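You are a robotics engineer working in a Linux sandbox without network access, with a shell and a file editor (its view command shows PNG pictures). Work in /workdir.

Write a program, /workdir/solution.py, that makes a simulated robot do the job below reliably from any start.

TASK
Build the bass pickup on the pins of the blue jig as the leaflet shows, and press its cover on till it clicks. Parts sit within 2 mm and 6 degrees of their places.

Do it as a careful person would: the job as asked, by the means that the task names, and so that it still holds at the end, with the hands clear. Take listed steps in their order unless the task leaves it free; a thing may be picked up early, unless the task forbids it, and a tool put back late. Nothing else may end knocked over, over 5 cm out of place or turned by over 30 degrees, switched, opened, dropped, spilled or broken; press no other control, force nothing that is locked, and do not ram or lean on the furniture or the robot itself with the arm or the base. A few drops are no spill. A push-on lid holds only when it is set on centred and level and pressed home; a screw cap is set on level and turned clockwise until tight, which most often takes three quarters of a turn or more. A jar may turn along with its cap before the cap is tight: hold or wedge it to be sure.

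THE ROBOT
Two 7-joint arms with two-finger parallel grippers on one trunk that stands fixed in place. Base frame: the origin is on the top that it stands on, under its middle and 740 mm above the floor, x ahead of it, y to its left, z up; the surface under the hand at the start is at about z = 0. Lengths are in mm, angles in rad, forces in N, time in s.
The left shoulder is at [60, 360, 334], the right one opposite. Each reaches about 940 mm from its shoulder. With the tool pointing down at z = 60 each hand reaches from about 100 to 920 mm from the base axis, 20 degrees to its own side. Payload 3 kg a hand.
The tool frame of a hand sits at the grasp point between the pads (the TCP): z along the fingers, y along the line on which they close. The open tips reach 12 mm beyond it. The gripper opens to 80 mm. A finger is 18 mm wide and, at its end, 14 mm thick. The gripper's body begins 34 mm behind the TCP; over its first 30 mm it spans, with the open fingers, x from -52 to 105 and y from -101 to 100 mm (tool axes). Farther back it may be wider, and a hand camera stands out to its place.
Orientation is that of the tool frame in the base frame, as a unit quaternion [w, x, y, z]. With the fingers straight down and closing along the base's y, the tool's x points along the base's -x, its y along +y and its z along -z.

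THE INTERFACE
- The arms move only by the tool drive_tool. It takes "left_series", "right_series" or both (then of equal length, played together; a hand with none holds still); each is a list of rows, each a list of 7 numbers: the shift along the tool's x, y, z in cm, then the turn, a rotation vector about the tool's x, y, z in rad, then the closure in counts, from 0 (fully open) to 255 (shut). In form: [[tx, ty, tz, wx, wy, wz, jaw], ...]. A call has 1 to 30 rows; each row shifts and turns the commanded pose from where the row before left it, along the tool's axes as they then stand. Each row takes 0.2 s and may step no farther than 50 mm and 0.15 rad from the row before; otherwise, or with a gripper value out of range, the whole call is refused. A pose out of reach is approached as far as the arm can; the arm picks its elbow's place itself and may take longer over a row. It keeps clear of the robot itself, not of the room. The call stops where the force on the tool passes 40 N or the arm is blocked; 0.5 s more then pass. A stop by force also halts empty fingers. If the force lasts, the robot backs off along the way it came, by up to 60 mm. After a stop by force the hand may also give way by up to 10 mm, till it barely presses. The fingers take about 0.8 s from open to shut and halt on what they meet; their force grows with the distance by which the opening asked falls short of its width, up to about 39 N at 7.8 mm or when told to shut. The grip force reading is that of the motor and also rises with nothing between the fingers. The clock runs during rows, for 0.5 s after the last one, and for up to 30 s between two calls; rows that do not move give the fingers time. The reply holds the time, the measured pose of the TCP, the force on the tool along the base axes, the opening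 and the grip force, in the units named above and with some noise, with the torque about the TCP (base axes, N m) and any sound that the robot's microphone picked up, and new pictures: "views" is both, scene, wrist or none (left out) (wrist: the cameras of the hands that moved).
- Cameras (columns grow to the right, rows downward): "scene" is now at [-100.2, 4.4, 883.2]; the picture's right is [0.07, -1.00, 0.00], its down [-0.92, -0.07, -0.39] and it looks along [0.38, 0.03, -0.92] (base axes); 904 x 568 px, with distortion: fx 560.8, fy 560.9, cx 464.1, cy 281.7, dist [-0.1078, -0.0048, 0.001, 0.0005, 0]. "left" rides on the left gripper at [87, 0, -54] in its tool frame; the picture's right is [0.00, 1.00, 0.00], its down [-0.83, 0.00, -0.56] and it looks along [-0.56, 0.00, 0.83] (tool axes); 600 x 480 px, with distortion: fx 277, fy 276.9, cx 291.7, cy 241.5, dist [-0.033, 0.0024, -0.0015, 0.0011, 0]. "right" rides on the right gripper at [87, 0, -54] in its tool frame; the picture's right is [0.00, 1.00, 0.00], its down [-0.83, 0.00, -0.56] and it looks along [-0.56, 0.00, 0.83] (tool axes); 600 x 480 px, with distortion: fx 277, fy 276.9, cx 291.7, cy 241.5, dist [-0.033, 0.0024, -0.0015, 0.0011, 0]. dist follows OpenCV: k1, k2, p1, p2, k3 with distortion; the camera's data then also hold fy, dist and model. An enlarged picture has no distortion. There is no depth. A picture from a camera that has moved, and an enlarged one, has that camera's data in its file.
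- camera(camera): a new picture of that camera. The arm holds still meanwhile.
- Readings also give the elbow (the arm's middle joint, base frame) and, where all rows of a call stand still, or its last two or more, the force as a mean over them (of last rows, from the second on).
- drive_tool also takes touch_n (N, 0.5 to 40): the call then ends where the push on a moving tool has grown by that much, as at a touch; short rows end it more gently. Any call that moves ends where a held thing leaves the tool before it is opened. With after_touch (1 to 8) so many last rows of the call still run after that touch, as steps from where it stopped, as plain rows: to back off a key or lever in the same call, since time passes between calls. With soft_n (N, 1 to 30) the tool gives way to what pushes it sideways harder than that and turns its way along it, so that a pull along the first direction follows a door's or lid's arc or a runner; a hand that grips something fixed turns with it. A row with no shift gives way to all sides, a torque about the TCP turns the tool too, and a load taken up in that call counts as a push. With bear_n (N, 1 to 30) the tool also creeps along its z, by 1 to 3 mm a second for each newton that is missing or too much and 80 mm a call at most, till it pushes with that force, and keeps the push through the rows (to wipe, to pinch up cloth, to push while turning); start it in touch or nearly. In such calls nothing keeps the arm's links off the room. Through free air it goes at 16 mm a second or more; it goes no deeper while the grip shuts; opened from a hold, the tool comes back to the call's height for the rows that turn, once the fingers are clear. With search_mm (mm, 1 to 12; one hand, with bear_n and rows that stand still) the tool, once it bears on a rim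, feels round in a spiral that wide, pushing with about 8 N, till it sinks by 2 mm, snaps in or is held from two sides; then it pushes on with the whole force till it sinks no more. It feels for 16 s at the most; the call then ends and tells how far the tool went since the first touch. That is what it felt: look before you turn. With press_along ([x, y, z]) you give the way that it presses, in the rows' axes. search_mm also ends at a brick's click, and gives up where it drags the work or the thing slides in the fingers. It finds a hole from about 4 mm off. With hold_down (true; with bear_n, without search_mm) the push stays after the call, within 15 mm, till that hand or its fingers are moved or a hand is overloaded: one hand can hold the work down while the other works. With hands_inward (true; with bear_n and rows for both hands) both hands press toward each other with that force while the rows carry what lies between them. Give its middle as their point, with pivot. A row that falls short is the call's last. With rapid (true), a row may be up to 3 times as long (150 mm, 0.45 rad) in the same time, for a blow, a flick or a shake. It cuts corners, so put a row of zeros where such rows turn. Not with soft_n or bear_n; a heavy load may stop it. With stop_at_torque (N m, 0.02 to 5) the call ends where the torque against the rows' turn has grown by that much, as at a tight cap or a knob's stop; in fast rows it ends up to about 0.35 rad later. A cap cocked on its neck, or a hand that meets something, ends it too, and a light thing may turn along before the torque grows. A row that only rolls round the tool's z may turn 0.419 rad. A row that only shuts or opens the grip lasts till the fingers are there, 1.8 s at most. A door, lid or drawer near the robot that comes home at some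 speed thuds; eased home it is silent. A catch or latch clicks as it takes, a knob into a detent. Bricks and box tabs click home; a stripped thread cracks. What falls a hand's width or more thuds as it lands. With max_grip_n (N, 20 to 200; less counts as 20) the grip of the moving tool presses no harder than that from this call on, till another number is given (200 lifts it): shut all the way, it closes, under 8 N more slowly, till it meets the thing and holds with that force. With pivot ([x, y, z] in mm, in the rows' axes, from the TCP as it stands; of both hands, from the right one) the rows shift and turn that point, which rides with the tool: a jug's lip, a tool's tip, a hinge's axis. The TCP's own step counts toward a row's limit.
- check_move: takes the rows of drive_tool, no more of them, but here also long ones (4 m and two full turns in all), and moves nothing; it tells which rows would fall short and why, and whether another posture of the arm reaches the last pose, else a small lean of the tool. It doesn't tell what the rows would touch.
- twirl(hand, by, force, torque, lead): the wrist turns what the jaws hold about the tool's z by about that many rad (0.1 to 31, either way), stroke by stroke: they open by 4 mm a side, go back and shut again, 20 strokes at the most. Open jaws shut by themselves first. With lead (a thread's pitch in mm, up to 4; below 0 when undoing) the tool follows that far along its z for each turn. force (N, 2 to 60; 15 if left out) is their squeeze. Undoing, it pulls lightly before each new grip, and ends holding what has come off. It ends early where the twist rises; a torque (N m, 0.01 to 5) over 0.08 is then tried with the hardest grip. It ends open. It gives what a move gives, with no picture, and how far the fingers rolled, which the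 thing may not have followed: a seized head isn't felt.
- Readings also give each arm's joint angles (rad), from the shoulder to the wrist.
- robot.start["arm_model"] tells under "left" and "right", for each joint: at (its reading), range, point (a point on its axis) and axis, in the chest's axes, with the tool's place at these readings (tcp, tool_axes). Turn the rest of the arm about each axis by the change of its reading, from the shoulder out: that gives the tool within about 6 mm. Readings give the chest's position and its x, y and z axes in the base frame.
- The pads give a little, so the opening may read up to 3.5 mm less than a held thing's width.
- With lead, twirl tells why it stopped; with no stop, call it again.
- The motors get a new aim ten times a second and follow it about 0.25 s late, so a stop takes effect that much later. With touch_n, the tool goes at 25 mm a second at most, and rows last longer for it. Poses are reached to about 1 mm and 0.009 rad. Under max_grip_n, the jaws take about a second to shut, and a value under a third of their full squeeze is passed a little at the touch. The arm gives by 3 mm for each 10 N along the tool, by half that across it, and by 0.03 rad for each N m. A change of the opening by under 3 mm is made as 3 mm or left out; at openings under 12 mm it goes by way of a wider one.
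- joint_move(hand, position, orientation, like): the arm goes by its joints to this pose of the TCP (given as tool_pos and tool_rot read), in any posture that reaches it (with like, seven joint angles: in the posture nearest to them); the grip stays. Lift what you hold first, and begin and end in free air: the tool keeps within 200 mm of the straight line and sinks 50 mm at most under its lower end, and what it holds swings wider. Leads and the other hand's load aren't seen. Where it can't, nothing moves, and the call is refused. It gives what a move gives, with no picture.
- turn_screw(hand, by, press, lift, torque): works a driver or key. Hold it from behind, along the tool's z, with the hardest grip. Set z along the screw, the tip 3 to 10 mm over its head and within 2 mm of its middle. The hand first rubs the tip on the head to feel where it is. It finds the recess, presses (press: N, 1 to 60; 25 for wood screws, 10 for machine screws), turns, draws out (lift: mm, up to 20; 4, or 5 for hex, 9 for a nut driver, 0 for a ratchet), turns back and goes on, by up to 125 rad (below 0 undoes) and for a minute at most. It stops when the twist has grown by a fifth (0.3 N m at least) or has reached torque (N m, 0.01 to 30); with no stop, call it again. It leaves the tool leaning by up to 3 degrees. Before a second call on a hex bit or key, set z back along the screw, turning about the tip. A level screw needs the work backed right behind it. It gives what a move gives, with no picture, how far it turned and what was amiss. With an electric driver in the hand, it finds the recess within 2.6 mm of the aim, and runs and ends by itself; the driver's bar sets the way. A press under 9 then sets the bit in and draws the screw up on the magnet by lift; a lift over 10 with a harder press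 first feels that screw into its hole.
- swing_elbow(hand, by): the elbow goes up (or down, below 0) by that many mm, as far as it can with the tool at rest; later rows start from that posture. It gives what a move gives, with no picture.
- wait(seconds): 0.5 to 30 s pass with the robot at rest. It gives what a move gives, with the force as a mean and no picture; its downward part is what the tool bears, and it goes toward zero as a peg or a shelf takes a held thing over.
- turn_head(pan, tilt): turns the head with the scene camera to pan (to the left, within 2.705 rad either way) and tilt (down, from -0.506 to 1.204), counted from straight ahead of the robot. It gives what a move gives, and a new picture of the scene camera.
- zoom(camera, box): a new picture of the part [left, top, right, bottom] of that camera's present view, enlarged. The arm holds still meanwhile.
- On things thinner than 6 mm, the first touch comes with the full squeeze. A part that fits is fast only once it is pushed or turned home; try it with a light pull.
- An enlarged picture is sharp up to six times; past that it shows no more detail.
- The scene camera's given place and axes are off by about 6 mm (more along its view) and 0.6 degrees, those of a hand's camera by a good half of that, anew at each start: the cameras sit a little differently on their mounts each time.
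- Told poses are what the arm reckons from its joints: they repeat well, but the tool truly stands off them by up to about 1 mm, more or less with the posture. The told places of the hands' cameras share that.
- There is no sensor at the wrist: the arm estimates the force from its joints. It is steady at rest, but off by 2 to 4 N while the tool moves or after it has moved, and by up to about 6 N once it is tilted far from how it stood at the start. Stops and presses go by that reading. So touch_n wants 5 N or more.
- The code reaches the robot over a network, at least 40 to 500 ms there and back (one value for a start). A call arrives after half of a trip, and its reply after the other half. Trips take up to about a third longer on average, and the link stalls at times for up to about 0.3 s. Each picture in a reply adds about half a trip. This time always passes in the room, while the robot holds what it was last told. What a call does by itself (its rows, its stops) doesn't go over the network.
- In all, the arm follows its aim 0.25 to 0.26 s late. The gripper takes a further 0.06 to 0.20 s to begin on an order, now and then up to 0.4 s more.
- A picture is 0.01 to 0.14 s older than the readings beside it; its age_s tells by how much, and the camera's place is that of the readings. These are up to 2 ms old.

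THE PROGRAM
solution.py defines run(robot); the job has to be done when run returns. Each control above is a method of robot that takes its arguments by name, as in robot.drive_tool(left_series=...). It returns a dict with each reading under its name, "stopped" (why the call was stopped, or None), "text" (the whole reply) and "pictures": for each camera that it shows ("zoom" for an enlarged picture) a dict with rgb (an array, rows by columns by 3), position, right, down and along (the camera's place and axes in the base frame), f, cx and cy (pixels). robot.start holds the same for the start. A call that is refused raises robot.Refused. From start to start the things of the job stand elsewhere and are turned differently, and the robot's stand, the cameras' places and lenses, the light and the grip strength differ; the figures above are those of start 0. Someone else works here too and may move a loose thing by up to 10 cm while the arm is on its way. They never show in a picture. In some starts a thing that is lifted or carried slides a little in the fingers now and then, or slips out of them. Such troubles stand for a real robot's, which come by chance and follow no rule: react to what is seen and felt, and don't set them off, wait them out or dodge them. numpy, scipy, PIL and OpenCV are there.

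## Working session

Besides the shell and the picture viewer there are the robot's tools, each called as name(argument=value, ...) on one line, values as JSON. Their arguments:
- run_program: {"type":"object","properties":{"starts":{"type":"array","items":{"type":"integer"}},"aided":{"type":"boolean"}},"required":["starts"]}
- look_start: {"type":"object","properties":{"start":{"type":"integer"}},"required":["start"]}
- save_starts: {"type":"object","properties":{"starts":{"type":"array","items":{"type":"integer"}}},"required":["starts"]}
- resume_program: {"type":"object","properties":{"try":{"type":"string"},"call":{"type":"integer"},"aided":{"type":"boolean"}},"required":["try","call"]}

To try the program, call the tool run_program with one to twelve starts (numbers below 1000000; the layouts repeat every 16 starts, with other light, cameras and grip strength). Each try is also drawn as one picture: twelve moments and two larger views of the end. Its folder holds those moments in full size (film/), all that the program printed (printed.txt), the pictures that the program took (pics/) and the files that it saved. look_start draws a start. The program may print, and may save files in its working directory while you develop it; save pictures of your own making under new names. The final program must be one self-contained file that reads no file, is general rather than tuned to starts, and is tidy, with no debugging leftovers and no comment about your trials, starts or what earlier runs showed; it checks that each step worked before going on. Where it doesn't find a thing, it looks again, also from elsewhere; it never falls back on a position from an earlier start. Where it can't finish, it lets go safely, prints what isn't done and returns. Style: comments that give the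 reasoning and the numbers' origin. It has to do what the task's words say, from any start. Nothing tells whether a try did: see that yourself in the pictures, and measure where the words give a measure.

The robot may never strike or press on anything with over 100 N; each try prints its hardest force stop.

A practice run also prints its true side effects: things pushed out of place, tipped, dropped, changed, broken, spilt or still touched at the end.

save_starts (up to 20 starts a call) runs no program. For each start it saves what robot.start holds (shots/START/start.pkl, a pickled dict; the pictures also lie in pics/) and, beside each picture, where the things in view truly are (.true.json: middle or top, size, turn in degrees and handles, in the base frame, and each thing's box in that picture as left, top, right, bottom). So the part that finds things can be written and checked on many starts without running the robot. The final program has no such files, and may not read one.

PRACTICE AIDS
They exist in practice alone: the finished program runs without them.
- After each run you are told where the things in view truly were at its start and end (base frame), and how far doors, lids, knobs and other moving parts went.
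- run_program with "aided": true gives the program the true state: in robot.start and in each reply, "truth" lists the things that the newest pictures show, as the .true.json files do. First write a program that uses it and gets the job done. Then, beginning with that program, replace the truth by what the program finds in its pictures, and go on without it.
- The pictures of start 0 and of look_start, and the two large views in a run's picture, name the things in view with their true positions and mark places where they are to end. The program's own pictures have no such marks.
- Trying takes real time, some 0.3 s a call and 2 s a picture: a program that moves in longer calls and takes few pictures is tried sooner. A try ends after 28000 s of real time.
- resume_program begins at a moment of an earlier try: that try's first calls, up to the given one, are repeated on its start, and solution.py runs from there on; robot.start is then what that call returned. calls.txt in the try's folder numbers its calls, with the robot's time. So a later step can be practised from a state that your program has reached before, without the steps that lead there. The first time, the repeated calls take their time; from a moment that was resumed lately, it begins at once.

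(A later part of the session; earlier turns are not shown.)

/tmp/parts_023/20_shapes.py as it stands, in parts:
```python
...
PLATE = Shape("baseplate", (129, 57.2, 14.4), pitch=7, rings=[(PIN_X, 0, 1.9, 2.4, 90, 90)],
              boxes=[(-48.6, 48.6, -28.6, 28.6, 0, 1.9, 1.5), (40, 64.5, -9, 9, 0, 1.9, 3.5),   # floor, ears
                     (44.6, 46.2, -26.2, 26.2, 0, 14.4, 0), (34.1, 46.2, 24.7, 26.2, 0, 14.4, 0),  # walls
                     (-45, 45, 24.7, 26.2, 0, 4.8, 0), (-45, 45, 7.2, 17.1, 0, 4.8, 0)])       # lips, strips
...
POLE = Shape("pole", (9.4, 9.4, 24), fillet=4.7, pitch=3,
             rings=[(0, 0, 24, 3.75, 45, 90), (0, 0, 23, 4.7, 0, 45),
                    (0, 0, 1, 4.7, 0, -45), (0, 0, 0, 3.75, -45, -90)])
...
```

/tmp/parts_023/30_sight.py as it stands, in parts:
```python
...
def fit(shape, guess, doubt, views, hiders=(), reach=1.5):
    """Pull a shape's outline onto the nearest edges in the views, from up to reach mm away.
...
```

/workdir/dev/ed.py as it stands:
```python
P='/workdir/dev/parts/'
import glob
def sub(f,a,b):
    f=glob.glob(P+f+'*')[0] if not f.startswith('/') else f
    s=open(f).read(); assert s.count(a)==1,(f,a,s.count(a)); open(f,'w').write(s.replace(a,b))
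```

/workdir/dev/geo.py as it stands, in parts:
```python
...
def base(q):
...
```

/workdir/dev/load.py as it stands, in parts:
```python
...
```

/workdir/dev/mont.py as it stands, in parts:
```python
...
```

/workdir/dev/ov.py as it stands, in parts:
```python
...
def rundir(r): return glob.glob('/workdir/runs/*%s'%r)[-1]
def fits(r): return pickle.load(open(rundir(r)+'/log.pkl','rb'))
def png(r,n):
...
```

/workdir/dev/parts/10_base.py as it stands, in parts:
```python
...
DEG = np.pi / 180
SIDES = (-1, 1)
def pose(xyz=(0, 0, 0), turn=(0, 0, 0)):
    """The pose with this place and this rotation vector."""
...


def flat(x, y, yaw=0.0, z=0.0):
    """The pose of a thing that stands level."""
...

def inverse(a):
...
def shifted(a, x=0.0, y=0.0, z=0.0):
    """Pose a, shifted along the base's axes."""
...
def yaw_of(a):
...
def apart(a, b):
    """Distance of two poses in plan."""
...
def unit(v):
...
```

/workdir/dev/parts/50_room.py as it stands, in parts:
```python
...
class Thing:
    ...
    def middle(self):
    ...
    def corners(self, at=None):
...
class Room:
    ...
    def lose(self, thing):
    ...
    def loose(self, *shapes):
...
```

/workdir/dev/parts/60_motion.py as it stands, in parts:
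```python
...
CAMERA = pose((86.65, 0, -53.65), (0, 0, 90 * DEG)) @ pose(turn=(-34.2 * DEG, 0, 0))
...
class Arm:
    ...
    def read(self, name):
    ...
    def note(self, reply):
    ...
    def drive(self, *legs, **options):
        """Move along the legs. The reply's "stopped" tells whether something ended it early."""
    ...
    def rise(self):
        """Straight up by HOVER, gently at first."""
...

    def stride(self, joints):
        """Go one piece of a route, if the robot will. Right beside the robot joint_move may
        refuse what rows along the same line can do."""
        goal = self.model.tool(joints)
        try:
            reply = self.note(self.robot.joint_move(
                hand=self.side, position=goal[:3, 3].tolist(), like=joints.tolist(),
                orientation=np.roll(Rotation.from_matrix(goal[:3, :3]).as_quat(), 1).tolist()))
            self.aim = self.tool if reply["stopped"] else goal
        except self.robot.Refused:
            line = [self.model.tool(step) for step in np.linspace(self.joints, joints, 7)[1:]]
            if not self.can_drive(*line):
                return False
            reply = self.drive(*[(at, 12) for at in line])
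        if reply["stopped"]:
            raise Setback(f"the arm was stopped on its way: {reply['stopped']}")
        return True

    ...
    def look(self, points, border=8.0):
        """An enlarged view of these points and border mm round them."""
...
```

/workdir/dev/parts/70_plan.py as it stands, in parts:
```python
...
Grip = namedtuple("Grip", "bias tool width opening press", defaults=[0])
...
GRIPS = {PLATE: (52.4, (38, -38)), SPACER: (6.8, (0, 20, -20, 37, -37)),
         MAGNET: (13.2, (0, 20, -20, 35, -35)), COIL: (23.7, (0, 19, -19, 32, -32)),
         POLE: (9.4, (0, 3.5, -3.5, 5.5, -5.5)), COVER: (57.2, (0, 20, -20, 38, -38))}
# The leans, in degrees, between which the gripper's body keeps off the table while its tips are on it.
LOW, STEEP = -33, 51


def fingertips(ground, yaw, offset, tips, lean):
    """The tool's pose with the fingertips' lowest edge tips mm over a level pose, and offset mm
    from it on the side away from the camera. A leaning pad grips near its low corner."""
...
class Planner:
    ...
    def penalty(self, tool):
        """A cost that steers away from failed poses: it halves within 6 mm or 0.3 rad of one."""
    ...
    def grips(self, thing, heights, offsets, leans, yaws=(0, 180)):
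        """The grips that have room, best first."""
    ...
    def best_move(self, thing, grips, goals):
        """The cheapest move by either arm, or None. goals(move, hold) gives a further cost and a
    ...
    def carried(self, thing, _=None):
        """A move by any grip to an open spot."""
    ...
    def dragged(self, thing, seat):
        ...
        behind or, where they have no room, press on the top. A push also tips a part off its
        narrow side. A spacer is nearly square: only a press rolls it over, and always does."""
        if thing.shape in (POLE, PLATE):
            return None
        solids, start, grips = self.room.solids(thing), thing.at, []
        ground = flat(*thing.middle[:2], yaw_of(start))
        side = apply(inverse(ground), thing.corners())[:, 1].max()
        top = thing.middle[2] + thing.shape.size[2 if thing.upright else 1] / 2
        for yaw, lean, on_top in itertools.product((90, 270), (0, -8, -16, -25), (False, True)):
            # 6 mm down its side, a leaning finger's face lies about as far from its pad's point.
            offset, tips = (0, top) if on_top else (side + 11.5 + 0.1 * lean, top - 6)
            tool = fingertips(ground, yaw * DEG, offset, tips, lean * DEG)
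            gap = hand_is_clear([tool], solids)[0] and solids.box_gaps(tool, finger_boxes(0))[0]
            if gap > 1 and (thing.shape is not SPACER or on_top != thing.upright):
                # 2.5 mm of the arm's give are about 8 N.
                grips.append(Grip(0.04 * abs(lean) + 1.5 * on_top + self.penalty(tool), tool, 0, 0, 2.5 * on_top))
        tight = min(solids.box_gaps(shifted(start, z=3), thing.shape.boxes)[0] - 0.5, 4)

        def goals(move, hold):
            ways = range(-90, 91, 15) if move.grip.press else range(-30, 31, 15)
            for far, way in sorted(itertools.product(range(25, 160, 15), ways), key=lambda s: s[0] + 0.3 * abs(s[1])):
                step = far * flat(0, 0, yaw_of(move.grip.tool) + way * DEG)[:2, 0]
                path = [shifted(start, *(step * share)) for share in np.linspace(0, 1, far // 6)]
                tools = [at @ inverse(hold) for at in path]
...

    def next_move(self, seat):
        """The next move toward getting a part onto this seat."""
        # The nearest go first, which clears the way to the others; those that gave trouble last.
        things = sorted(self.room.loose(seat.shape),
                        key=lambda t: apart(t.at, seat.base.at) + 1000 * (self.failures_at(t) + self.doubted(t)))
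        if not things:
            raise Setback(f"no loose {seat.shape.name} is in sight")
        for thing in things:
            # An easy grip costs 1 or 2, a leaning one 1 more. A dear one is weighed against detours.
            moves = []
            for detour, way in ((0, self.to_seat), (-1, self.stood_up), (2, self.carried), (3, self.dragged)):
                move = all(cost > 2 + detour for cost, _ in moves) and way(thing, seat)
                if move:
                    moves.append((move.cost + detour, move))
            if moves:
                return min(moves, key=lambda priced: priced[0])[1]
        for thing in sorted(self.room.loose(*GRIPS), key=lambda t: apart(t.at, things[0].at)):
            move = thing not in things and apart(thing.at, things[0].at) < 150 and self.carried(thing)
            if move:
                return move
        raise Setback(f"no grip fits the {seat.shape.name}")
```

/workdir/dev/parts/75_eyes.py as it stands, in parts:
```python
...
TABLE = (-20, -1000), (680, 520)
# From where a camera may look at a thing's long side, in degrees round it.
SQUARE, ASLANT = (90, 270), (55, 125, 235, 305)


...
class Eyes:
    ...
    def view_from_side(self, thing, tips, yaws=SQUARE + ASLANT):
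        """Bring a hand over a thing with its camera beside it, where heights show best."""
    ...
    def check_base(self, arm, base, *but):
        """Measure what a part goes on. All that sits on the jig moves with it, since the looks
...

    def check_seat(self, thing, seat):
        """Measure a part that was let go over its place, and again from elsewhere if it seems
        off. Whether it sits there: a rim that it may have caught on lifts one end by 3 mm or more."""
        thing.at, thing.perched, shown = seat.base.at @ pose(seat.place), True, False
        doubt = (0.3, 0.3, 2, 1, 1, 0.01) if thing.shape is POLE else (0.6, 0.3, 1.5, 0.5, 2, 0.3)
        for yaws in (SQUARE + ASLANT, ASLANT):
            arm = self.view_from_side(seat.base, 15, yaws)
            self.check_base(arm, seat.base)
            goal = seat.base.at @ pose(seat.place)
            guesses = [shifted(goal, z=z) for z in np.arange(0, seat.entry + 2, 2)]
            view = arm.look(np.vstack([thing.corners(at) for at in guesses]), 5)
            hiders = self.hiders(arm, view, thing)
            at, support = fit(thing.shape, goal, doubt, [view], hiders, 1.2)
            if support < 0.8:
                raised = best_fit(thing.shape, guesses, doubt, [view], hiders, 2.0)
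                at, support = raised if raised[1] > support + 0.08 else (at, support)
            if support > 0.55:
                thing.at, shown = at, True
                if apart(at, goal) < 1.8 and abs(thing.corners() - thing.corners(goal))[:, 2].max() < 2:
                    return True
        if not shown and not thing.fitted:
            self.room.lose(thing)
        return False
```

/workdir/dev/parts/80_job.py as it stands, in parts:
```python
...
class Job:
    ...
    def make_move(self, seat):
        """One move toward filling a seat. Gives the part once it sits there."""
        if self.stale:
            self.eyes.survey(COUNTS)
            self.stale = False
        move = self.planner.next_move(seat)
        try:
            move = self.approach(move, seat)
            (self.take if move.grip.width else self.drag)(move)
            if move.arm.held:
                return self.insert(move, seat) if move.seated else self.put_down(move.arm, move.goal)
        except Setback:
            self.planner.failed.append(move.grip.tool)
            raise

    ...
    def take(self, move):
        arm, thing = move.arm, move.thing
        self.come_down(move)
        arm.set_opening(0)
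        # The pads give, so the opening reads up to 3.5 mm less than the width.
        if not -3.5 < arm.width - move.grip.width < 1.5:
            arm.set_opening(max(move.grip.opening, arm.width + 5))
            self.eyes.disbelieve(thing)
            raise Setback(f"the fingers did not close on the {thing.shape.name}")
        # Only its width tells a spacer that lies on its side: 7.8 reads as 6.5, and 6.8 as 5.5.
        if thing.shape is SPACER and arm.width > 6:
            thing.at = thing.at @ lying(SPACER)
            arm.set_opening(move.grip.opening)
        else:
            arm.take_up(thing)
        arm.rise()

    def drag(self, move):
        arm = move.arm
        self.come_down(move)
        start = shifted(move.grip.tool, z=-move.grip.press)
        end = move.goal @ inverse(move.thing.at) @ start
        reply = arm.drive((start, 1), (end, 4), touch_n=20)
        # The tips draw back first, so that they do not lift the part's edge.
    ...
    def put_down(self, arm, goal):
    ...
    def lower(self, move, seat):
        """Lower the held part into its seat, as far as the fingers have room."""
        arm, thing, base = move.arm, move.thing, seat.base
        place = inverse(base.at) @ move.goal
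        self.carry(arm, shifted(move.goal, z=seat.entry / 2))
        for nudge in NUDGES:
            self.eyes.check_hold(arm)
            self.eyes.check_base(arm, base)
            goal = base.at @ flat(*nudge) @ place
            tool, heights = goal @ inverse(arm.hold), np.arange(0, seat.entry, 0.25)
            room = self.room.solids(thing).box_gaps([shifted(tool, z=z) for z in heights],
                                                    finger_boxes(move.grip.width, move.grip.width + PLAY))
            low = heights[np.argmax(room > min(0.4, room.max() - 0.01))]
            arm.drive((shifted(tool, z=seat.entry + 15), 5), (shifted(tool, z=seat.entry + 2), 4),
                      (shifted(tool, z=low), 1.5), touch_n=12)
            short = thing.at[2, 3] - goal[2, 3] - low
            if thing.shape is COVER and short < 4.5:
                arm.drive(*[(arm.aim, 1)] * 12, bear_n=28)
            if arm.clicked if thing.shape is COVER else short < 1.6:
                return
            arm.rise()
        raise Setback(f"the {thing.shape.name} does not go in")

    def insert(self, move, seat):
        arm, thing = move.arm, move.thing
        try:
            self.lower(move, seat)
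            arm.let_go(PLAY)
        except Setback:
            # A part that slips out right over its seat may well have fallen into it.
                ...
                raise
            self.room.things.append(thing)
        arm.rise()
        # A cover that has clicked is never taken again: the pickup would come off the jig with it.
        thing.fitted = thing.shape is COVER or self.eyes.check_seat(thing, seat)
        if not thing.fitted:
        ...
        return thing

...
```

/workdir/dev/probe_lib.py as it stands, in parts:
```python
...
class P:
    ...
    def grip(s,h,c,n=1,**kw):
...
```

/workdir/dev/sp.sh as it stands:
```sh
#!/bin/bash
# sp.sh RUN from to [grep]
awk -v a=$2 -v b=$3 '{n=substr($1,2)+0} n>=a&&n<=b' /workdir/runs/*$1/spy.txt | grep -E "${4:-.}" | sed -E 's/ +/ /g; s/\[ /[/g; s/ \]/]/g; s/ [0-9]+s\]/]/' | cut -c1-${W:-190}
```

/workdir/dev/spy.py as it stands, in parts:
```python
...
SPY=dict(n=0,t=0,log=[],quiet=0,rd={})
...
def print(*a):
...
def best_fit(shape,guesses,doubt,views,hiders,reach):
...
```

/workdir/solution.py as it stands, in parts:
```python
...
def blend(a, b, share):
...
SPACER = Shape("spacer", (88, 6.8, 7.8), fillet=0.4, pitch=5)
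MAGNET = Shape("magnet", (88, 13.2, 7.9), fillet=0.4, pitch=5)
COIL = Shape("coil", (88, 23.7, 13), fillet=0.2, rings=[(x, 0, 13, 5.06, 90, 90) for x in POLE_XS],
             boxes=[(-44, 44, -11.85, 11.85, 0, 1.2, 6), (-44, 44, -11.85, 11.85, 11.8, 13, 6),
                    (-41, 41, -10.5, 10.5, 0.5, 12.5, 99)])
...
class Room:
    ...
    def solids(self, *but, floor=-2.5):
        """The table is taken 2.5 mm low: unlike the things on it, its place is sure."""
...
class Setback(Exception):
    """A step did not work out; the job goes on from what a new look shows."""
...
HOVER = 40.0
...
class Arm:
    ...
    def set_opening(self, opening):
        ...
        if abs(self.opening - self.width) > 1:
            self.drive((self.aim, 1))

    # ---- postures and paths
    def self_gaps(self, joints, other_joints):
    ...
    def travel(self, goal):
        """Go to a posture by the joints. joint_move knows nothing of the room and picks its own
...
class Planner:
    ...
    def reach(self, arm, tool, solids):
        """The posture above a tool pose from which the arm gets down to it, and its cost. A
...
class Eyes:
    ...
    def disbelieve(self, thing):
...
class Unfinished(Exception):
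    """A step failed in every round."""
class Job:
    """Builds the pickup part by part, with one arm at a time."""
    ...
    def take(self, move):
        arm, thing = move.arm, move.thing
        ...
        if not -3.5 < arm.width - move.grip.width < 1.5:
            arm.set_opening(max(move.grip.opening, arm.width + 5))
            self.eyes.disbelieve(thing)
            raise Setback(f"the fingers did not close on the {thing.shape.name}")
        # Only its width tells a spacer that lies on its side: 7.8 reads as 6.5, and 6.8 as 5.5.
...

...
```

```bash
cd /workdir && cat > dev/stale.py <<'E'
__name__='x'
exec(open('/workdir/dev/ov.py').read())
import json
np.set_printoptions(precision=1,suppress=True,linewidth=200)
for name in sys.argv[1:]:
    L=fits(name); out={}; seen=set(); calls={int(l.split()[0]):(float(l.split()[1]),l.split()[-1]) for l in open(rundir(name)+'/calls.txt') if l.split()[0].isdigit()}
    for r in L:
        if r['tool'] is None or r['n'] in seen or r['who'][-1]=='calibrate' or r['n']>200: continue
        seen.add(r['n'])
        j=json.load(open(png(name,r['n'])[:-3]+'json'))
        d=np.array(j['position'])-(r['tool']@CAMERA)[:3,3]
        mount=tuple(np.round((inverse(r['tool']@CAMERA)@r['pose'])[:3,3],0))
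        k=r['n']
        while calls[k][1]=='zoom': k-=1
        out.setdefault(mount,[]).append('%d %s %s %.1f+%.1f %s yaw%.0f %s'%(r['n'],r['who'][-1][-4:],calls[k][1][:5],calls[k][0]-calls[k-1][0],calls[r['n']][0]-calls[k][0],r['tool'][:3,3].round(),yaw_of(r['tool'])/DEG,d))
    for k,v in out.items(): print(name,*v,sep='\n  ')
E
python3 dev/stale.py 028_start48
```

```text
028_start48
  16 _jig joint 1.6+0.1 [320. -15. 111.] yaw-180 [0.2 0.7 0.1]
  17 _jig joint 1.6+1.5 [320. -15. 111.] yaw-180 [0.4 0.7 0.2]
  27 mine joint 1.8+0.2 [244.  41.  56.] yaw-120 [0.1 0.6 0.1]
  35 hold joint 2.0+0.2 [339. -46.  80.] yaw-90 [ 0.3  0.9 -0.3]
  36 base joint 2.0+0.6 [339. -46.  80.] yaw-90 [ 0.2  1.1 -0.2]
  42 base joint 3.0+0.1 [355.  -7.  67.] yaw-0 [-0.3  0.9  0.2]
  43 seat joint 3.0+0.6 [355.  -7.  67.] yaw-0 [-0.4  0.8  0.1]
  102 mine joint 1.0+0.2 [ 439. -182.   57.] yaw-87 [ 0.2  0.7 -0.3]
  110 hold joint 1.7+0.2 [339.  -6.  86.] yaw-90 [1.5 0.6 0.1]
  111 base joint 1.7+0.5 [339.  -6.  86.] yaw-90 [1.5 0.5 0. ]
  117 base joint 3.0+0.2 [354.  -6.  87.] yaw0 [-0.3  1.   0.2]
  118 seat joint 3.0+0.5 [354.  -6.  87.] yaw0 [-0.3  1.   0.2]
  145 mine joint 1.8+0.2 [316. 224.  61.] yaw-108 [0.2 0.4 0.6]
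  153 hold joint 2.1+0.2 [328.  -7.  98.] yaw-90 [-0.   0.7  0.5]
  154 base joint 2.1+0.6 [328.  -7.  98.] yaw-90 [-0.   0.8  0.5]
  160 base joint 3.0+0.2 [325.  -7.  87.] yaw-180 [-0.1  0.7  0.1]
  161 seat joint 3.0+0.6 [325.  -7.  87.] yaw-180 [-0.1  0.7  0.1]
  163 base joint 2.1+0.2 [328.   1.  87.] yaw145 [-0.1  0.5 -0. ]
  164 seat joint 2.1+0.6 [328.   1.  87.] yaw145 [-0.1  0.6  0.2]
  175 mine joint 1.7+0.2 [325.  -7.  98.] yaw-179 [-0.   0.7  0.1]
  176 mine joint 1.7+0.7 [325.  -7.  98.] yaw-179 [0.1 0.6 0.1]
  178 mine joint 9.0+0.1 [288. -34.  60.] yaw180 [-0.   0.6  0.2]
  191 mine drive 8.0+0.2 [239. -16.  60.] yaw180 [0.2 0.7 0. ]
028_start48
  48 mine joint 2.6+0.2 [ 317. -161.   56.] yaw79 [-0.2  0.4  0.1]
  49 mine joint 2.6+0.6 [ 317. -161.   56.] yaw79 [-0.2  0.4  0.1]
  56 hold joint 1.5+0.2 [362.  -6.  84.] yaw90 [ 0.8  1.4 -0.7]
  57 base joint 1.5+0.5 [362.  -6.  84.] yaw90 [ 0.4  1.  -0.4]
  63 base joint 3.1+0.2 [355.  -6.  87.] yaw0 [-0.5  0.7  0.2]
  64 seat joint 3.1+0.6 [355.  -6.  87.] yaw0 [-0.5  0.7  0.2]
  66 mine joint 3.7+0.1 [ 438. -166.   55.] yaw91 [ 0.1 -0.2  0. ]
  67 mine joint 3.7+0.5 [ 438. -166.   55.] yaw91 [ 0.  0. -0.]
  74 hold joint 2.9+0.1 [321.  -6.  84.] yaw90 [-0.5  0.3 -0.2]
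  75 base joint 2.9+0.5 [321.  -6.  84.] yaw90 [-0.5  0.4 -0.3]
  81 base joint 3.0+0.2 [326.  -7.  87.] yaw-180 [-0.   0.2 -0.1]
  82 seat joint 3.0+0.6 [326.  -7.  87.] yaw-180 [-0.   0.1 -0.1]
  85 mine joint 1.6+0.2 [ 508. -176.   86.] yaw-176 [ 0.6 -0.1  0.4]
  124 mine joint 1.8+0.2 [214. -52.  59.] yaw169 [ 0.2  0.4 -0.2]
  125 mine joint 1.8+0.6 [214. -52.  59.] yaw169 [0.4 0.5 0. ]
  132 hold joint 3.2+0.1 [352. -26.  90.] yaw91 [-0.2  0.3 -0.1]
  133 base joint 3.2+0.5 [352. -26.  90.] yaw91 [-0.2  0.3 -0.1]
  139 base joint 3.1+0.2 [325.  -6.  87.] yaw-180 [0.1 0.2 0. ]
  140 seat joint 3.1+0.6 [325.  -6.  87.] yaw-180 [ 0.1  0.1 -0. ]
```

```bash
cd /workdir && python3 - <<'E'
import pickle,glob,collections,numpy as np
S=collections.defaultdict(list)
for f in glob.glob('runs/02[3-8]_start*/log.pkl'):
    seen=set()
    for r in pickle.load(open(f,'rb')):
        k=(r['n'],r['shape'])
        if k in seen and r['who'][-1]!='examine': continue
        seen.add(k)
        if r['who'][-1] in('check_seat','check_hold','check_base'): S[r['who'][-1],r['shape']].append((round(r['sup'],2),f[5:-8],r['n']))
for k,v in sorted(S.items()):
    v.sort(); print(k,len(v),'p10 %.2f med %.2f'%tuple(np.percentile([x[0] for x in v],[10,50])),[(float(a),b[:3]+b[9:],c) for a,b,c in v[:4]])
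E
grep -h "touch_n': 12" runs/02[3-8]_start*/spy.txt | sed -E 's/.*off \[ *//; s/\].*//' | python3 -c "
import sys,numpy as np
a=np.array([[float(x) for x in l.split()] for l in sys.stdin]); a=a[abs(a[:,2])<1.2]; print(len(a),a.mean(0).round(2),a.std(0).round(2))"
```

```text
('check_base', 'baseplate') 284 p10 0.87 med 0.94 [(0.07, '0237', 503), (0.08, '0237', 385), (0.09, '0237', 442), (0.1, '0234', 394)]
('check_base', 'coil') 329 p10 0.84 med 0.95 [(0.73, '0231', 213), (0.74, '02310', 193), (0.74, '02438', 307), (0.75, '02310', 223)]
('check_base', 'jig') 48 p10 0.72 med 0.82 [(0.62, '0238', 43), (0.65, '02438', 63), (0.69, '02311', 42), (0.7, '02839', 41)]
('check_hold', 'baseplate') 24 p10 0.93 med 0.97 [(0.78, '02413', 34), (0.93, '02311', 35), (0.93, '0236', 48), (0.94, '0237', 34)]
('check_hold', 'coil') 55 p10 0.95 med 0.99 [(0.88, '02311', 147), (0.91, '02839', 201), (0.92, '02311', 129), (0.95, '0230', 154)]
('check_hold', 'cover') 30 p10 0.57 med 0.75 [(0.22, '02839', 372), (0.55, '0237', 359), (0.56, '0237', 384), (0.57, '0234', 393)]
('check_hold', 'magnet') 22 p10 0.86 med 0.98 [(0.58, '02438', 136), (0.85, '02310', 110), (0.86, '0237', 122), (0.86, '02848', 110)]
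('check_hold', 'pole') 165 p10 0.79 med 0.94 [(0.64, '02432', 186), (0.67, '0237', 236), (0.69, '0230', 172), (0.7, '0243', 232)]
('check_hold', 'spacer') 47 p10 0.84 med 0.93 [(0.63, '02432', 70), (0.77, '0243', 79), (0.8, '0230', 74), (0.8, '02315', 89)]
('check_seat', 'baseplate') 24 p10 0.92 med 0.96 [(0.88, '02438', 64), (0.91, '02311', 43), (0.92, '0234', 43), (0.92, '02432', 53)]
('check_seat', 'coil') 45 p10 0.90 med 0.95 [(0.89, '02311', 155), (0.89, '0234', 139), (0.89, '0234', 177), (0.9, '02311', 137)]
('check_seat', 'cover') 17 p10 0.68 med 0.79 [(0.67, '0234', 374), (0.67, '0237', 341), (0.68, '02846', 332), (0.69, '02839', 381)]
('check_seat', 'magnet') 22 p10 0.98 med 0.99 [(0.56, '02848', 118), (0.97, '02432', 133), (0.98, '02312', 135), (0.98, '0234', 120)]
('check_seat', 'pole') 164 p10 0.86 med 0.94 [(0.79, '0231', 311), (0.81, '02434', 278), (0.81, '02836', 247), (0.81, '02836', 317)]
('check_seat', 'spacer') 46 p10 0.89 med 0.96 [(0.83, '02839', 97), (0.84, '0234', 63), (0.86, '02846', 85), (0.88, '02312', 117)]
295 [-0.02  0.04 -0.26 -0.01 -0.03 -0.01] [0.31 0.33 0.4  0.16 0.15 0.15]
```

```bash
cd /workdir && python3 - <<'E'
exec(open('/workdir/dev/ed.py').read())
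sub('60','''            else:
                return

    def stride''','''            else:
                # joint_move answers while the arm is still up to 1.5 mm from rest.
                self.note(self.robot.wait(seconds=0.5))
                return

    def stride''')
s=open('/workdir/dev/parts/75_eyes.py').read()
i=s.index('    def check_seat(')
s=s[:i]+'''    def check_seat(self, thing, seat):
        """Measure a part that was let go over its place, and again from elsewhere if that leaves a
        doubt. Whether it sits there: a rim that it may have caught on lifts one side by 3 mm or more."""
        thing.at, thing.perched, sits = seat.base.at @ pose(seat.place), True, None
        doubt = np.array((0.3, 0.3, 2, 1, 1, 0.01) if thing.shape is POLE else (0.6, 0.3, 1.5, 0.5, 2, 0.3))
        caught = [pose((0, 0, z)) for z in np.arange(0, seat.entry + 2, 2)]
        caught += [pose((0, side, 1.5), (side * 3 / thing.shape.size[1], 0, 0)) for side in SIDES]
        for yaws in (SQUARE + ASLANT, ASLANT):
            arm = self.view_from_side(seat.base, 15, yaws)
            self.check_base(arm, seat.base)
            goal = seat.base.at @ pose(seat.place)
            view = arm.look(np.vstack([thing.corners(goal @ way) for way in caught]), 5)
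            hiders = self.hiders(arm, view, thing)
            at, support = fit(thing.shape, goal, doubt, [view], hiders, 1.2)
            if support < 0.8:
                raised = best_fit(thing.shape, [goal @ way for way in caught], 2 * doubt, [view], hiders, 2.0)
                at, support = raised if raised[1] > support + 0.08 else (at, support)
            if support > 0.55:
                thing.at = at
                sits = apart(at, goal) < 1.8 and abs(thing.corners() - thing.corners(goal))[:, 2].max() < 2
            if sits and support > 0.75:
                break
        if sits is None and not thing.fitted:
            self.room.lose(thing)
        return bool(sits)
'''
open('/workdir/dev/parts/75_eyes.py','w').write(s)
sub('70','''    def next_move(self, seat):''','''    def coaxed(self, thing, seat):
        """A part that has caught on a rim of its seat leans away from that rim. The shut
        fingertips press on its top and slide it 3 mm that way."""
        if thing.shape in (POLE, PLATE) or not thing.upright or apart(thing.at, seat.base.at @ pose(seat.place)) > 4:
            return None
        _, width, height = thing.shape.size
        top = thing.middle[2] + height / 2 + abs(thing.at[2, :2]) @ (14.5, min(9, width / 2))
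        tools = [fingertips(flat(*thing.middle[:2], yaw_of(thing.at)), yaw * DEG, 0, top, 0) for yaw in SQUARE]
        move = self.best_move(thing, [Grip(self.penalty(tool), tool, 0, 0, PRESS) for tool in tools],
                              lambda *_: (0, shifted(thing.at, *3 * unit(thing.at[:2, 2]))))
        return move and move._replace(seated=True)

    def next_move(self, seat):''')
sub('70','''            for detour, way in ((0, self.to_seat), (-1, self.stood_up), (2, self.carried), (3, self.dragged)):''',
'''            for detour, way in ((0, self.coaxed), (0, self.to_seat), (-1, self.stood_up), (2, self.carried), (3, self.dragged)):''')
sub('70','''                # 2.5 mm of the arm's give are about 8 N.
                grips.append(Grip(0.04 * abs(lean) + 1.5 * on_top + self.penalty(tool), tool, 0, 0, 2.5 * on_top))''',
'''                grips.append(Grip(0.04 * abs(lean) + 1.5 * on_top + self.penalty(tool), tool, 0, 0, PRESS * on_top))''')
sub('70','itertools.product((90, 270), (0, -8, -16, -25)','itertools.product(SQUARE, (0, -8, -16, -25)')
sub('70','''LOW, STEEP = -33, 51
''','''LOW, STEEP = -33, 51
# From where a hand faces a thing's long side, in degrees round it.
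SQUARE, ASLANT = (90, 270), (55, 125, 235, 305)
PRESS = 2.5                               # mm of the arm's give, which are about 8 N
''')
sub('75','''# From where a camera may look at a thing's long side, in degrees round it.
SQUARE, ASLANT = (90, 270), (55, 125, 235, 305)
''','')
sub('70','''        for thing in sorted(self.room.loose(*GRIPS), key=lambda t: apart(t.at, things[0].at)):
            move = thing not in things and apart(thing.at, things[0].at) < 150 and self.carried(thing)
            if move:
                return move''','''        # Nothing gets at any of them: clear away what lies round the first.
        for thing in sorted(self.room.loose(*GRIPS), key=lambda t: apart(t.at, things[0].at)):
            gap = apart(thing.at, things[0].at)
            move = thing not in things and gap < 150 and self.carried(thing)
            if move and apart(move.goal, things[0].at) > gap + 30:
                return move''')
sub('80','''            (self.take if move.grip.width else self.drag)(move)
            if move.arm.held:
                return self.insert(move, seat) if move.seated else self.put_down(move.arm, move.goal)
''','''            (self.take if move.grip.width else self.drag)(move)
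            if move.arm.held:
                return self.insert(move, seat) if move.seated else self.put_down(move.arm, move.goal)
            if move.seated and not move.grip.width:
                return self.confirm(move.thing, seat)
''')
sub('80','''                raise
            self.room.things.append(thing)
        arm.rise()
        # A cover''','''                raise
        arm.rise()
        return self.confirm(thing, seat)

    def confirm(self, thing, seat):
        if thing not in self.room.things:
            self.room.things.append(thing)
        # A cover''')
sub('80','''            arm.drive((shifted(tool, z=seat.entry + 15), 5), (shifted(tool, z=seat.entry + 2), 4),
                      (shifted(tool, z=low), 1.5), touch_n=12)
''','''            over = shifted(tool, z=seat.entry + 4)
            arm.drive((shifted(over, z=12), 5), (over, 4), touch_n=12)
            # The arm follows its aim to within 1 mm, and the seats have less play: aim off by as much.
            tool = shifted(tool, *np.clip(over - arm.tool, -1, 1)[:2, 3])
            arm.drive((shifted(tool, z=seat.entry + 2), 1.5), (shifted(tool, z=low), 1.5), touch_n=12)
''')
E
W=200 dev/sp.sh 028_start54 440 500 "PLAN|fitting|REF|check |stopped|FIND|took|examine" | cut -c1-230; W=220 dev/sp.sh 028_start45 300 335 "PLAN|fitting|REF|check |stopped|took"; W=200 dev/sp.sh 028_start39 84 125 "PLAN|fitting|examine|FIND|FALL"
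```

```text
[440] fit examine pole pic 440 sup 0.74 d [0.23 -0.24 0.05 -0. -0.02 -0.] at [216.2 -734.06 0.71 -0.07 -0.04 0.]
[440] PLAN pole [216. -734.] seat right lean -0 yaw 0 open 17.4 cost 0.5 to [329. -398.] q [-1.17 0.2 0. 2.69 -0. 0.25 -1.17] 1.4s
[444] took pole w 7.9 hold [4.52 -0.4 29.07 179.82 -0.19 -179.89]
[466] fitting the pole: no grip fits the pole
[474] FIND {'block': 1, 'cover': 1, 'pole': 1} -> co(475,-205|90) 1.2s
[485] FIND {'pole': 1} -> po(152,-415|69) 0.5s
[485] PLAN pole [152. -415.] carry right lean 60 yaw -31 open 17.4 cost 3.7 to [316. -64.] q [-0.54 0.2 0. 2.86 0. 1.12 0.] 1.5s
[487] fit examine pole pic 487 sup 0.72 d [-0.37 0.48 0.18 -0.11 0.05 0.] at [149.52 -414.05 0.22 -0.1 0.01 0.]
[487] PLAN pole [150. -414.] carry right lean 60 yaw -31 open 17.4 cost 3.5 to [316. -64.] q [-0.54 0.2 -0. 2.87 0. 1.12 -0.] 1.4s
[493] fitting the pole: the fingers did not close on the pole
[500] FIND {'block': 1, 'cover': 1, 'pole': 2} -> co(475,-205|91) 1.4s
[302] PLAN pole [316. 80.] seat left lean -0 yaw 172 open 17.4 cost 0.3 to [278. -98.] q [0.83 0.15 0. 2.78 0. 0.22 -2.45] 1.0s
[306] took pole w 8.1 hold [-0.35 0.31 28.63 179.93 -0.22 -7.8]
[317] PLAN pole [40. -115.] LYING carry left lean 45 yaw -141 open 25.4 cost 5.1 to [310. 70.] q [2.54 0.83 -0.78 1.99 0.08 1.16 -0.75] 1.2s
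[317] fitting the pole: no clear way for the arm
[324] PLAN pole [42. -118.] LYING carry left lean 45 yaw -12 open 25.4 cost 4.3 to [306. 86.] q [1.28 0.52 0.1 2.19 0.82 1. 0.51] 1.2s
[327] PLAN pole [40. -114.] LYING carry left lean 55 yaw -7 open 25.4 cost 4.8 to [306. 86.] q [1.2 0.56 0.12 2.17 0.93 1.11 0.45] 1.2s
[332] took pole w 8.1 hold [3.7 -4.55 25.86 158.2 -35.2 179.93]
[97] PLAN magnet [482. -233.] carry right lean 30 yaw -82 open 21.2 cost 1.8 to [196. 56.] q [0.2 0.33 -0.09 2.47 1.05 0.65 0.59] 0.5s
[100] fit examine magnet pic 100 sup 0.53 d [-0.19 -0.1 -0.25 -0. -0. 0.23] at [481. -236.35 -0.38 -0.07 -0.07 96.91]
[100] fit examine magnet pic 100 sup 0.53 d [-0.19 -0.1 -0.25 -0. -0. 0.23] at [481. -236.35 -0.38 -0.07 -0.07 96.91]
[100] fitting the magnet: the magnet is not where it was seen
[108] FIND {'block': 1, 'cover': 1, 'coil': 2, 'magnet': 2, 'pole': 8} -> bl(253,-193|79) co(369,221|88) co(175,-68|96) co(428,18|99) ma(480,-235|95) po(230,-313|88) po(331,-158|78) po(177,-144|77) po
[118] FIND {'magnet': 2} -> 0.5s
```

```bash
cd /workdir && W=250 dev/sp.sh 028_start54 484 560 "" | grep -vE "check_|SEAT" | cut -c1-250 | head -40; python3 dev/ov.py 028_start54 pics/m1.png 2 0.7 487 ; python3 dev/ov.py 028_start39 pics/m2.png 2 0.7 100; python3 dev/mont.py pics/m.png 2 1 pics/m1.png pics/m2.png; sed -n 488,494p runs/028_start54/calls.txt; grep -i -B1 -A1 "force" runs/028_start54/printed.txt | head
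```

```text
[485] FIND {'pole': 1} -> po(152,-415|69) 0.5s
[485] PLAN pole [152. -415.] carry right lean 60 yaw -31 open 17.4 cost 3.7 to [316. -64.] q [-0.54 0.2 0. 2.86 0. 1.12 0.] 1.5s
[487] fit examine pole pic 487 sup 0.72 d [-0.37 0.48 0.18 -0.11 0.05 0.] at [149.52 -414.05 0.22 -0.1 0.01 0.]
[487] PLAN pole [150. -414.] carry right lean 60 yaw -31 open 17.4 cost 3.5 to [316. -64.] q [-0.54 0.2 -0. 2.87 0. 1.12 -0.] 1.4s
[491] drive {'touch_n': 8} off [0.15 -0.35 -0.52 0.05 -0.09 0.12] F [1.1 1.8 2.5] T [0.17 -0.19 0.2] z 30.4
[493] fitting the pole: the fingers did not close on the pole
[500] FIND {'block': 1, 'cover': 1, 'pole': 2} -> co(475,-205|91) 1.4s
[511] FIND {'pole': 2} -> po(152,-415|74) 0.7s
[521] FIND {'pole': 2} -> 0.0s
[524] FIND {'pole': 2} -> 0.3s
[527] FIND {'pole': 2} -> 0.0s
[527] PLAN pole [152. -415.] carry right lean 60 yaw -31 open 17.4 cost 5.8 to [316. -64.] q [-0.54 0.21 -0. 2.86 0. 1.12 -0.] 1.3s
[529] fit examine pole pic 529 sup 0.68 d [0.39 -0.11 0.02 -0.11 0.08 0.] at [149.28 -413.88 0.07 -0.12 0.04 0.]
[529] PLAN pole [149. -414.] carry right lean 60 yaw -31 open 17.4 cost 5.7 to [316. -64.] q [-0.54 0.19 0. 2.89 0. 1.11 0.] 1.5s
[532] drive {'touch_n': 8} off [-0.1 -0.33 -0.43 0.04 0.2 0.04] F [-0.3 0.4 0.7] T [0.27 -0.02 -0.1] z 30.0
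[533] took pole w 7.9 hold [-22.09 0.36 21.65 137.89 47.98 129.5]
[534] drive_tool right right hand out of reach, approached as far as the arm can: row 2 (row 2: the arm would meet the robot's body; short by 3.0 mm and 0.0 rad) F [-0.4, 1.6, 0.3] w 7.9
[538] drive {'touch_n': 8} off [0.27 -0.08 -0.48 -0.16 0.31 -0.09] F [-1.1 -0.4 2.5] T [-0.35 -0.15 -0.09] z 29.7
[540] PLAN pole [316. -64.] seat left lean -0 yaw -69 open 17.4 cost 0.8 to [328. -379.] q [1.03 0.36 0. 2.4 0. 0.38 -0.17] 1.1s
[545] fit examine pole pic 545 sup 0.69 d [-0.3 0.25 0.5 -0.02 0.02 -0.] at [315.82 -63.6 0.5 -0.02 0.02 -0.]
[545] PLAN pole [316. -64.] seat left lean -0 yaw -69 open 17.4 cost 0.2 to [328. -379.] q [1.03 0.35 0. 2.4 -0. 0.38 -0.17] 1.0s
[548] drive {'touch_n': 8} off [0.05 -0.11 0.5 0.03 0.25 -0.05] F [1.3 -0.6 2.] T [-0.12 0.12 -0.06] z 29.0
[549] took pole w 8.2 hold [-0.17 0.13 28.6 179.75 0.11 111.44]
[555] drive {'touch_n': 12} off [0.57 -0.01 -0.02 0.2 0.28 -0.28] F [0.9 -1. 3.] T [-0.15 -0.03 -0.2] z 62.8
488 822.5 s joint_move
489 824.1 s drive_tool
490 824.2 s check_move
491 826.7 s drive_tool
492 827.7 s drive_tool
493 829.1 s drive_tool
494 830.8 s drive_tool
```

View /workdir/pics/m.png

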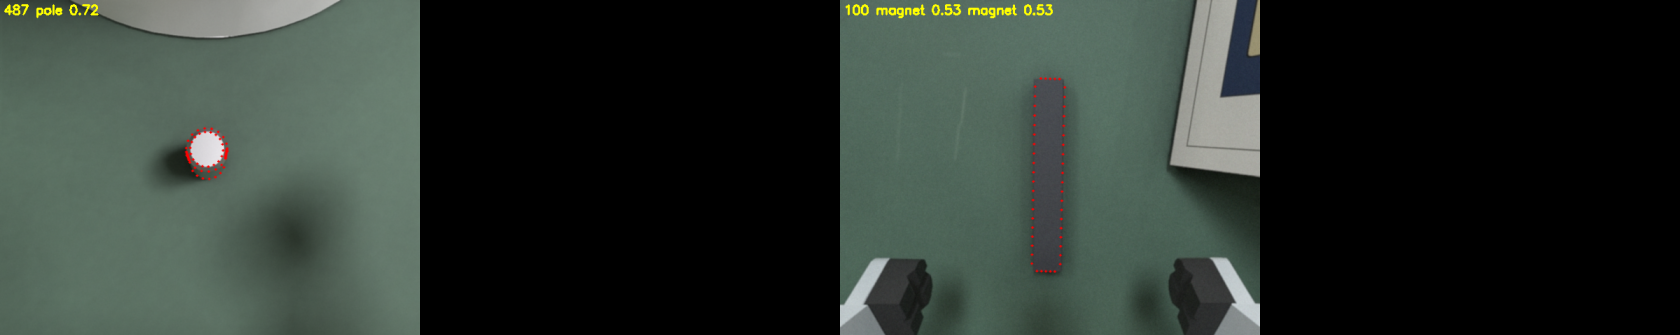

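```bash
cd /workdir && grep -E "stopped" runs/02[3-8]_start*/spy.txt | grep -v "TOUCH" | cut -c1-330; ls runs/028_start54; grep -n -iE "stop" runs/028_start54/printed.txt runs/028_start54/calls.txt | head
```

```text
runs/023_start7/spy.txt:[271 395s]    drive_tool left stops so far: 1, the hardest at 40 N / stopped in row 1 (left hand): the force on the tool passed its limit at 40 N (the readings are from after the stop); the commanded pose is now the measured one F [-1.3, -0.1, 5.2] w 8.1
runs/028_start54/spy.txt:[280 449s]    drive_tool right stopped in row 1 (right hand): the force on the tool passed its limit at 40 N (the readings are from after the stop); the commanded pose is now the measured one F [0.2, 2.1, 4.5] w 7.9
calls.txt
film
film.png
log.pkl
pics
printed.txt
solution.py
spy.txt
```

```bash
cd /workdir && W=250 dev/sp.sh 028_start54 272 290 "" | cut -c1-220; W=250 dev/sp.sh 023_start7 265 273 "" | cut -c1-220
```

```text
[275] fit examine pole pic 275 sup 0.71 d [0.47 -0.22 0.32 0.03 0. -0.] at [239.22 -434.15 0.56 -0. -0.03 -0.]
[275] PLAN pole [239. -434.] seat right lean -0 yaw -179 open 17.4 cost 7.0 to [353. -417.] q [0.09 0.15 -0.66 2.84 -2.69 -0.21 -1.02] 3.9s
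[279] drive {'touch_n': 8} off [-0.32 -0.26 -0.24 0.23 0. 0.11] F [0.7 0.8 2.2] T [-0.11 -0.02 0.12] z 29.8
[280] drive_tool right stopped in row 1 (right hand): the force on the tool passed its limit at 40 N (the readings are from after the stop); the commanded pose is now the measured one F [0.2, 2.1, 4.5] w 7.9
[280] took pole w 7.9 hold [0.06 0.47 29.54 179.77 -0.08 0.69]
[281] REFUSED joint_move it found no way there; nothing moved right [0.15 0.15 -0.74 2.85 -2.62 -0.21 -1.11] [0.21 -0.09 -0.73 2.55 -2.4 0.07 -0.75]
[288] fit check_hold pole pic 288 sup 0.94 d [0.65 0.89 0.06 1.3 -0.3 0.] at [352.86 -415.8 74.32 1.9 -0.16 89.21]
[289] fit check_base coil pic 289 sup 0.91 d [0.15 -0.41 0.3 0.01 0.02 0.02] at [353.76 -406.93 30.34 0.01 0.02 90.27]
[290] drive {'touch_n': 12} off [-0.38 0.25 -1.06 -0.17 0.01 0.05] F [-0.1 1. 1.1] T [-0.15 -0.05 0.05] z 57.4
[266] fit examine pole pic 266 sup 0.68 d [-0.33 -0.37 0.32 -0.06 -0.02 -0.] at [176.58 -143.23 0.29 -0.05 -0.03 0.]
[267] fit examine pole pic 267 sup 0.69 d [0.28 -0.16 0.15 -0.06 0. -0.] at [138.99 -141.09 0.11 -0.04 -0. -0.]
[267] PLAN pole [177. -143.] seat left lean -0 yaw -45 open 17.4 cost 0.7 to [330. -17.] q [1.34 0.39 0. 2.33 -0. 0.42 0.56] 1.2s
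[270] drive {'touch_n': 8} off [0.07 -0.6 0.09 0.09 0.21 -0.16] F [-0.9 0.1 -0.3] T [0.02 0.07 0.01] z 29.2
[271] drive_tool left stops so far: 1, the hardest at 40 N / stopped in row 1 (left hand): the force on the tool passed its limit at 40 N (the readings are from after the stop); the commanded pose is now the measured one
[271] took pole w 8.1 hold [0.71 0.91 31.11 179.91 0.13 135.08]
[272] drive_tool left stops so far: 1, the hardest at 40 N F [0.1, -0.4, -0.4] w 8.1
[273] joint_move left stops so far: 1, the hardest at 40 N F [-1.7, -1.0, -0.1] w 8.1
```

```bash
cd /workdir && grep -h "took pole" runs/02[3-8]_start*/spy.txt | sed -E 's/.* w ([0-9.]+) .*/\1/' | sort -n | uniq -c | tr '\n' ';'; for s in spacer magnet coil cover baseplate; do echo; echo -n "$s "; grep -h "took $s" runs/02[3-8]_start*/spy.txt | sed -E 's/.* w ([0-9.]+) .*/\1/' | sort -n | uniq -c | tr -s ' ' | tr '\n' ';'; done
```

```text
      7 7.8;     15 7.9;     39 8.0;     33 8.1;     48 8.2;     30 8.3;     14 8.4;      7 8.5;
spacer  3 5.3; 11 5.4; 22 5.5; 10 5.6; 2 5.8;
magnet  1 12.0; 1 12.1; 19 12.2; 6 12.3; 1 12.5;
coil  3 22.4; 5 22.5; 7 22.6; 3 22.7; 11 22.8; 3 22.9; 11 23.0; 2 23.1;
cover  7 56.6; 9 56.7; 15 56.8;
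baseplate  1 51.9; 5 52.0; 12 52.1; 6 52.2;
```

```bash
cd /workdir && python3 - <<'E'
import glob,re,collections
c=collections.Counter()
for d in glob.glob('runs/028_start*'):
    T={int(l.split()[0]):float(l.split()[1]) for l in open(d+'/calls.txt') if l.split()[0].isdigit()}
    for l in open(d+'/spy.txt'):
        if 'took pole' in l:
            n=int(l[1:].split()[0]); c[round(T[n]-T[n-1],1)]+=1
print(sorted(c.items()))
E
sed -n 531,535p runs/028_start54/calls.txt; ls runs/028_start54/film
```

```text
[(1.0, 8), (1.1, 12), (1.2, 13), (1.3, 13), (1.4, 4), (1.5, 4), (1.8, 1)]
531 877.2 s check_move
532 879.6 s drive_tool
533 880.7 s drive_tool
534 881.7 s drive_tool
535 883.6 s joint_move
00_0s.png
01_39s.png
02_83s.png
03_125s.png
04_180s.png
05_250s.png
06_313s.png
07_434s.png
08_601s.png
09_743s.png
10_874s.png
11_1008s.png
```

```bash
cd /workdir && python3 - <<'E'
exec(open('/workdir/dev/ed.py').read())
sub('60','''            self.drive((self.aim, 1))

''','''            # The second row allows for a gripper that begins late.
            self.drive((self.aim, 1), (self.aim, 1))

''')
sub('80','''            arm.set_opening(max(move.grip.opening, arm.width + 5))
            self.eyes.disbelieve(thing)
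            raise Setback(f"the fingers did not close on the {thing.shape.name}")''','''            why = Setback(f"the fingers closed to {arm.width} mm, which is not the {thing.shape.name}")
            arm.set_opening(max(move.grip.opening, arm.width + 5))
            self.eyes.disbelieve(thing)
            raise why''')
E
cat > dev/drop.py <<'E'
# ---- DEV ONLY: drops and misplacements on purpose
MODE=dict(p=0.3,most=4,miss=0.0,poles=0.15)
_rng=[]; _drops=[]
def rng(job):
    if not _rng: _rng.append(np.random.default_rng(int(abs(np.array(job.robot.start['pictures']['scene']['position'])).sum()*10)))
    return _rng[0]
_carry=Job.carry
def carry(s,arm,goal):
    r=rng(s); th=arm.held
    if len(_drops)<MODE['most'] and r.random()<(MODE['poles'] if th.shape is POLE else MODE['p']):
        share=r.choice([r.uniform(0,1),r.uniform(.7,1),1.0]); share=min(share,1)
        at=blend(th.at,shifted(goal,z=HOVER),share); at[:3,3]=th.at[:3,3]*(1-share)+shifted(goal,z=HOVER)[:3,3]*share+(*r.normal(size=2)*5,10)
        at[2,3]=max(at[2,3],65)
        q,_=s.planner.reach(arm,shifted(at,z=-HOVER)@inverse(arm.hold),s.room.solids(th,floor=-100))
        if q is not None:
            arm.travel(q); _drops.append(th.shape.name)
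            k=arm.side+'_series'
            s.robot.drive_tool(**{k:[[0,0,0,0,0,0,int(255*(1-(arm.span+4)/80))]]*2})
            rep=s.robot.drive_tool(**{k:[[0,0,0,0,0,0,255]]}); SPY['n']+=1
            t=s.robot.r.camera(camera=arm.side)
            near=[(x['name'][-8:],np.round(x['centre']).tolist(),round(x['yaw']),round(x['tilt'])) for x in t.get('truth',[]) if th.shape.name in x['name'] and np.hypot(*(np.array(x['centre'])-th.middle)[:2])<70]
            print('DROP %s at %s: %s'%(th.shape.name,th.middle.round(),near[:2]))
            arm.opening=0; arm.note(rep)
    return _carry(s,arm,goal)
Job.carry=carry
_lower=Job.lower; _missed=set()
def lower(s,move,seat):
    _lower(s,move,seat)
    th=move.thing; key=(th.shape.name,seat.place)
    if th.shape in(SPACER,MAGNET,COIL) and key not in _missed and rng(s).random()<MODE['miss']:
        _missed.add(key); arm=move.arm; r=rng(s)
        along=r.random()<.4; d=r.choice([-1,1])*r.uniform(1.3,2.2)
        up=seat.entry+1 if along or th.shape is COIL else 3.5
        v=seat.base.at[:3,0 if along else 1]*d
        arm.drive((shifted(arm.aim,z=up),3),(shifted(arm.aim,v[0],v[1],up),1))
        print('MISS %s %s %.1f'%(th.shape.name,'along' if along else 'across',d))
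Job.lower=lower
E
sed -i "s/^MODE=.*/MODE=dict(p=0,most=0,miss=0.8,poles=0)/" dev/drop.py
cat > dev/stop_at_poles.py <<'E'
_fp=Job.fit_part
def _fp2(s,seat):
    if seat.shape is POLE: raise Unfinished('DEV stop')
    return _fp(s,seat)
Job.fit_part=_fp2
E
cat dev/build.py; python3 dev/build.py dev/spy.py dev/drop.py dev/stop_at_poles.py; tail -3 solution.py
```

```text
"""python3 dev/build.py [extra files...]: parts (+ extra, for probes) -> solution.py"""
import glob,sys
files=sorted(glob.glob('/workdir/dev/parts/*.py'))+sys.argv[1:]
open('/workdir/solution.py','w').write('\n\n\n'.join(open(f).read().strip('\n') for f in files)+'\n')
    if seat.shape is POLE: raise Unfinished('DEV stop')
    return _fp(s,seat)
Job.fit_part=_fp2
```

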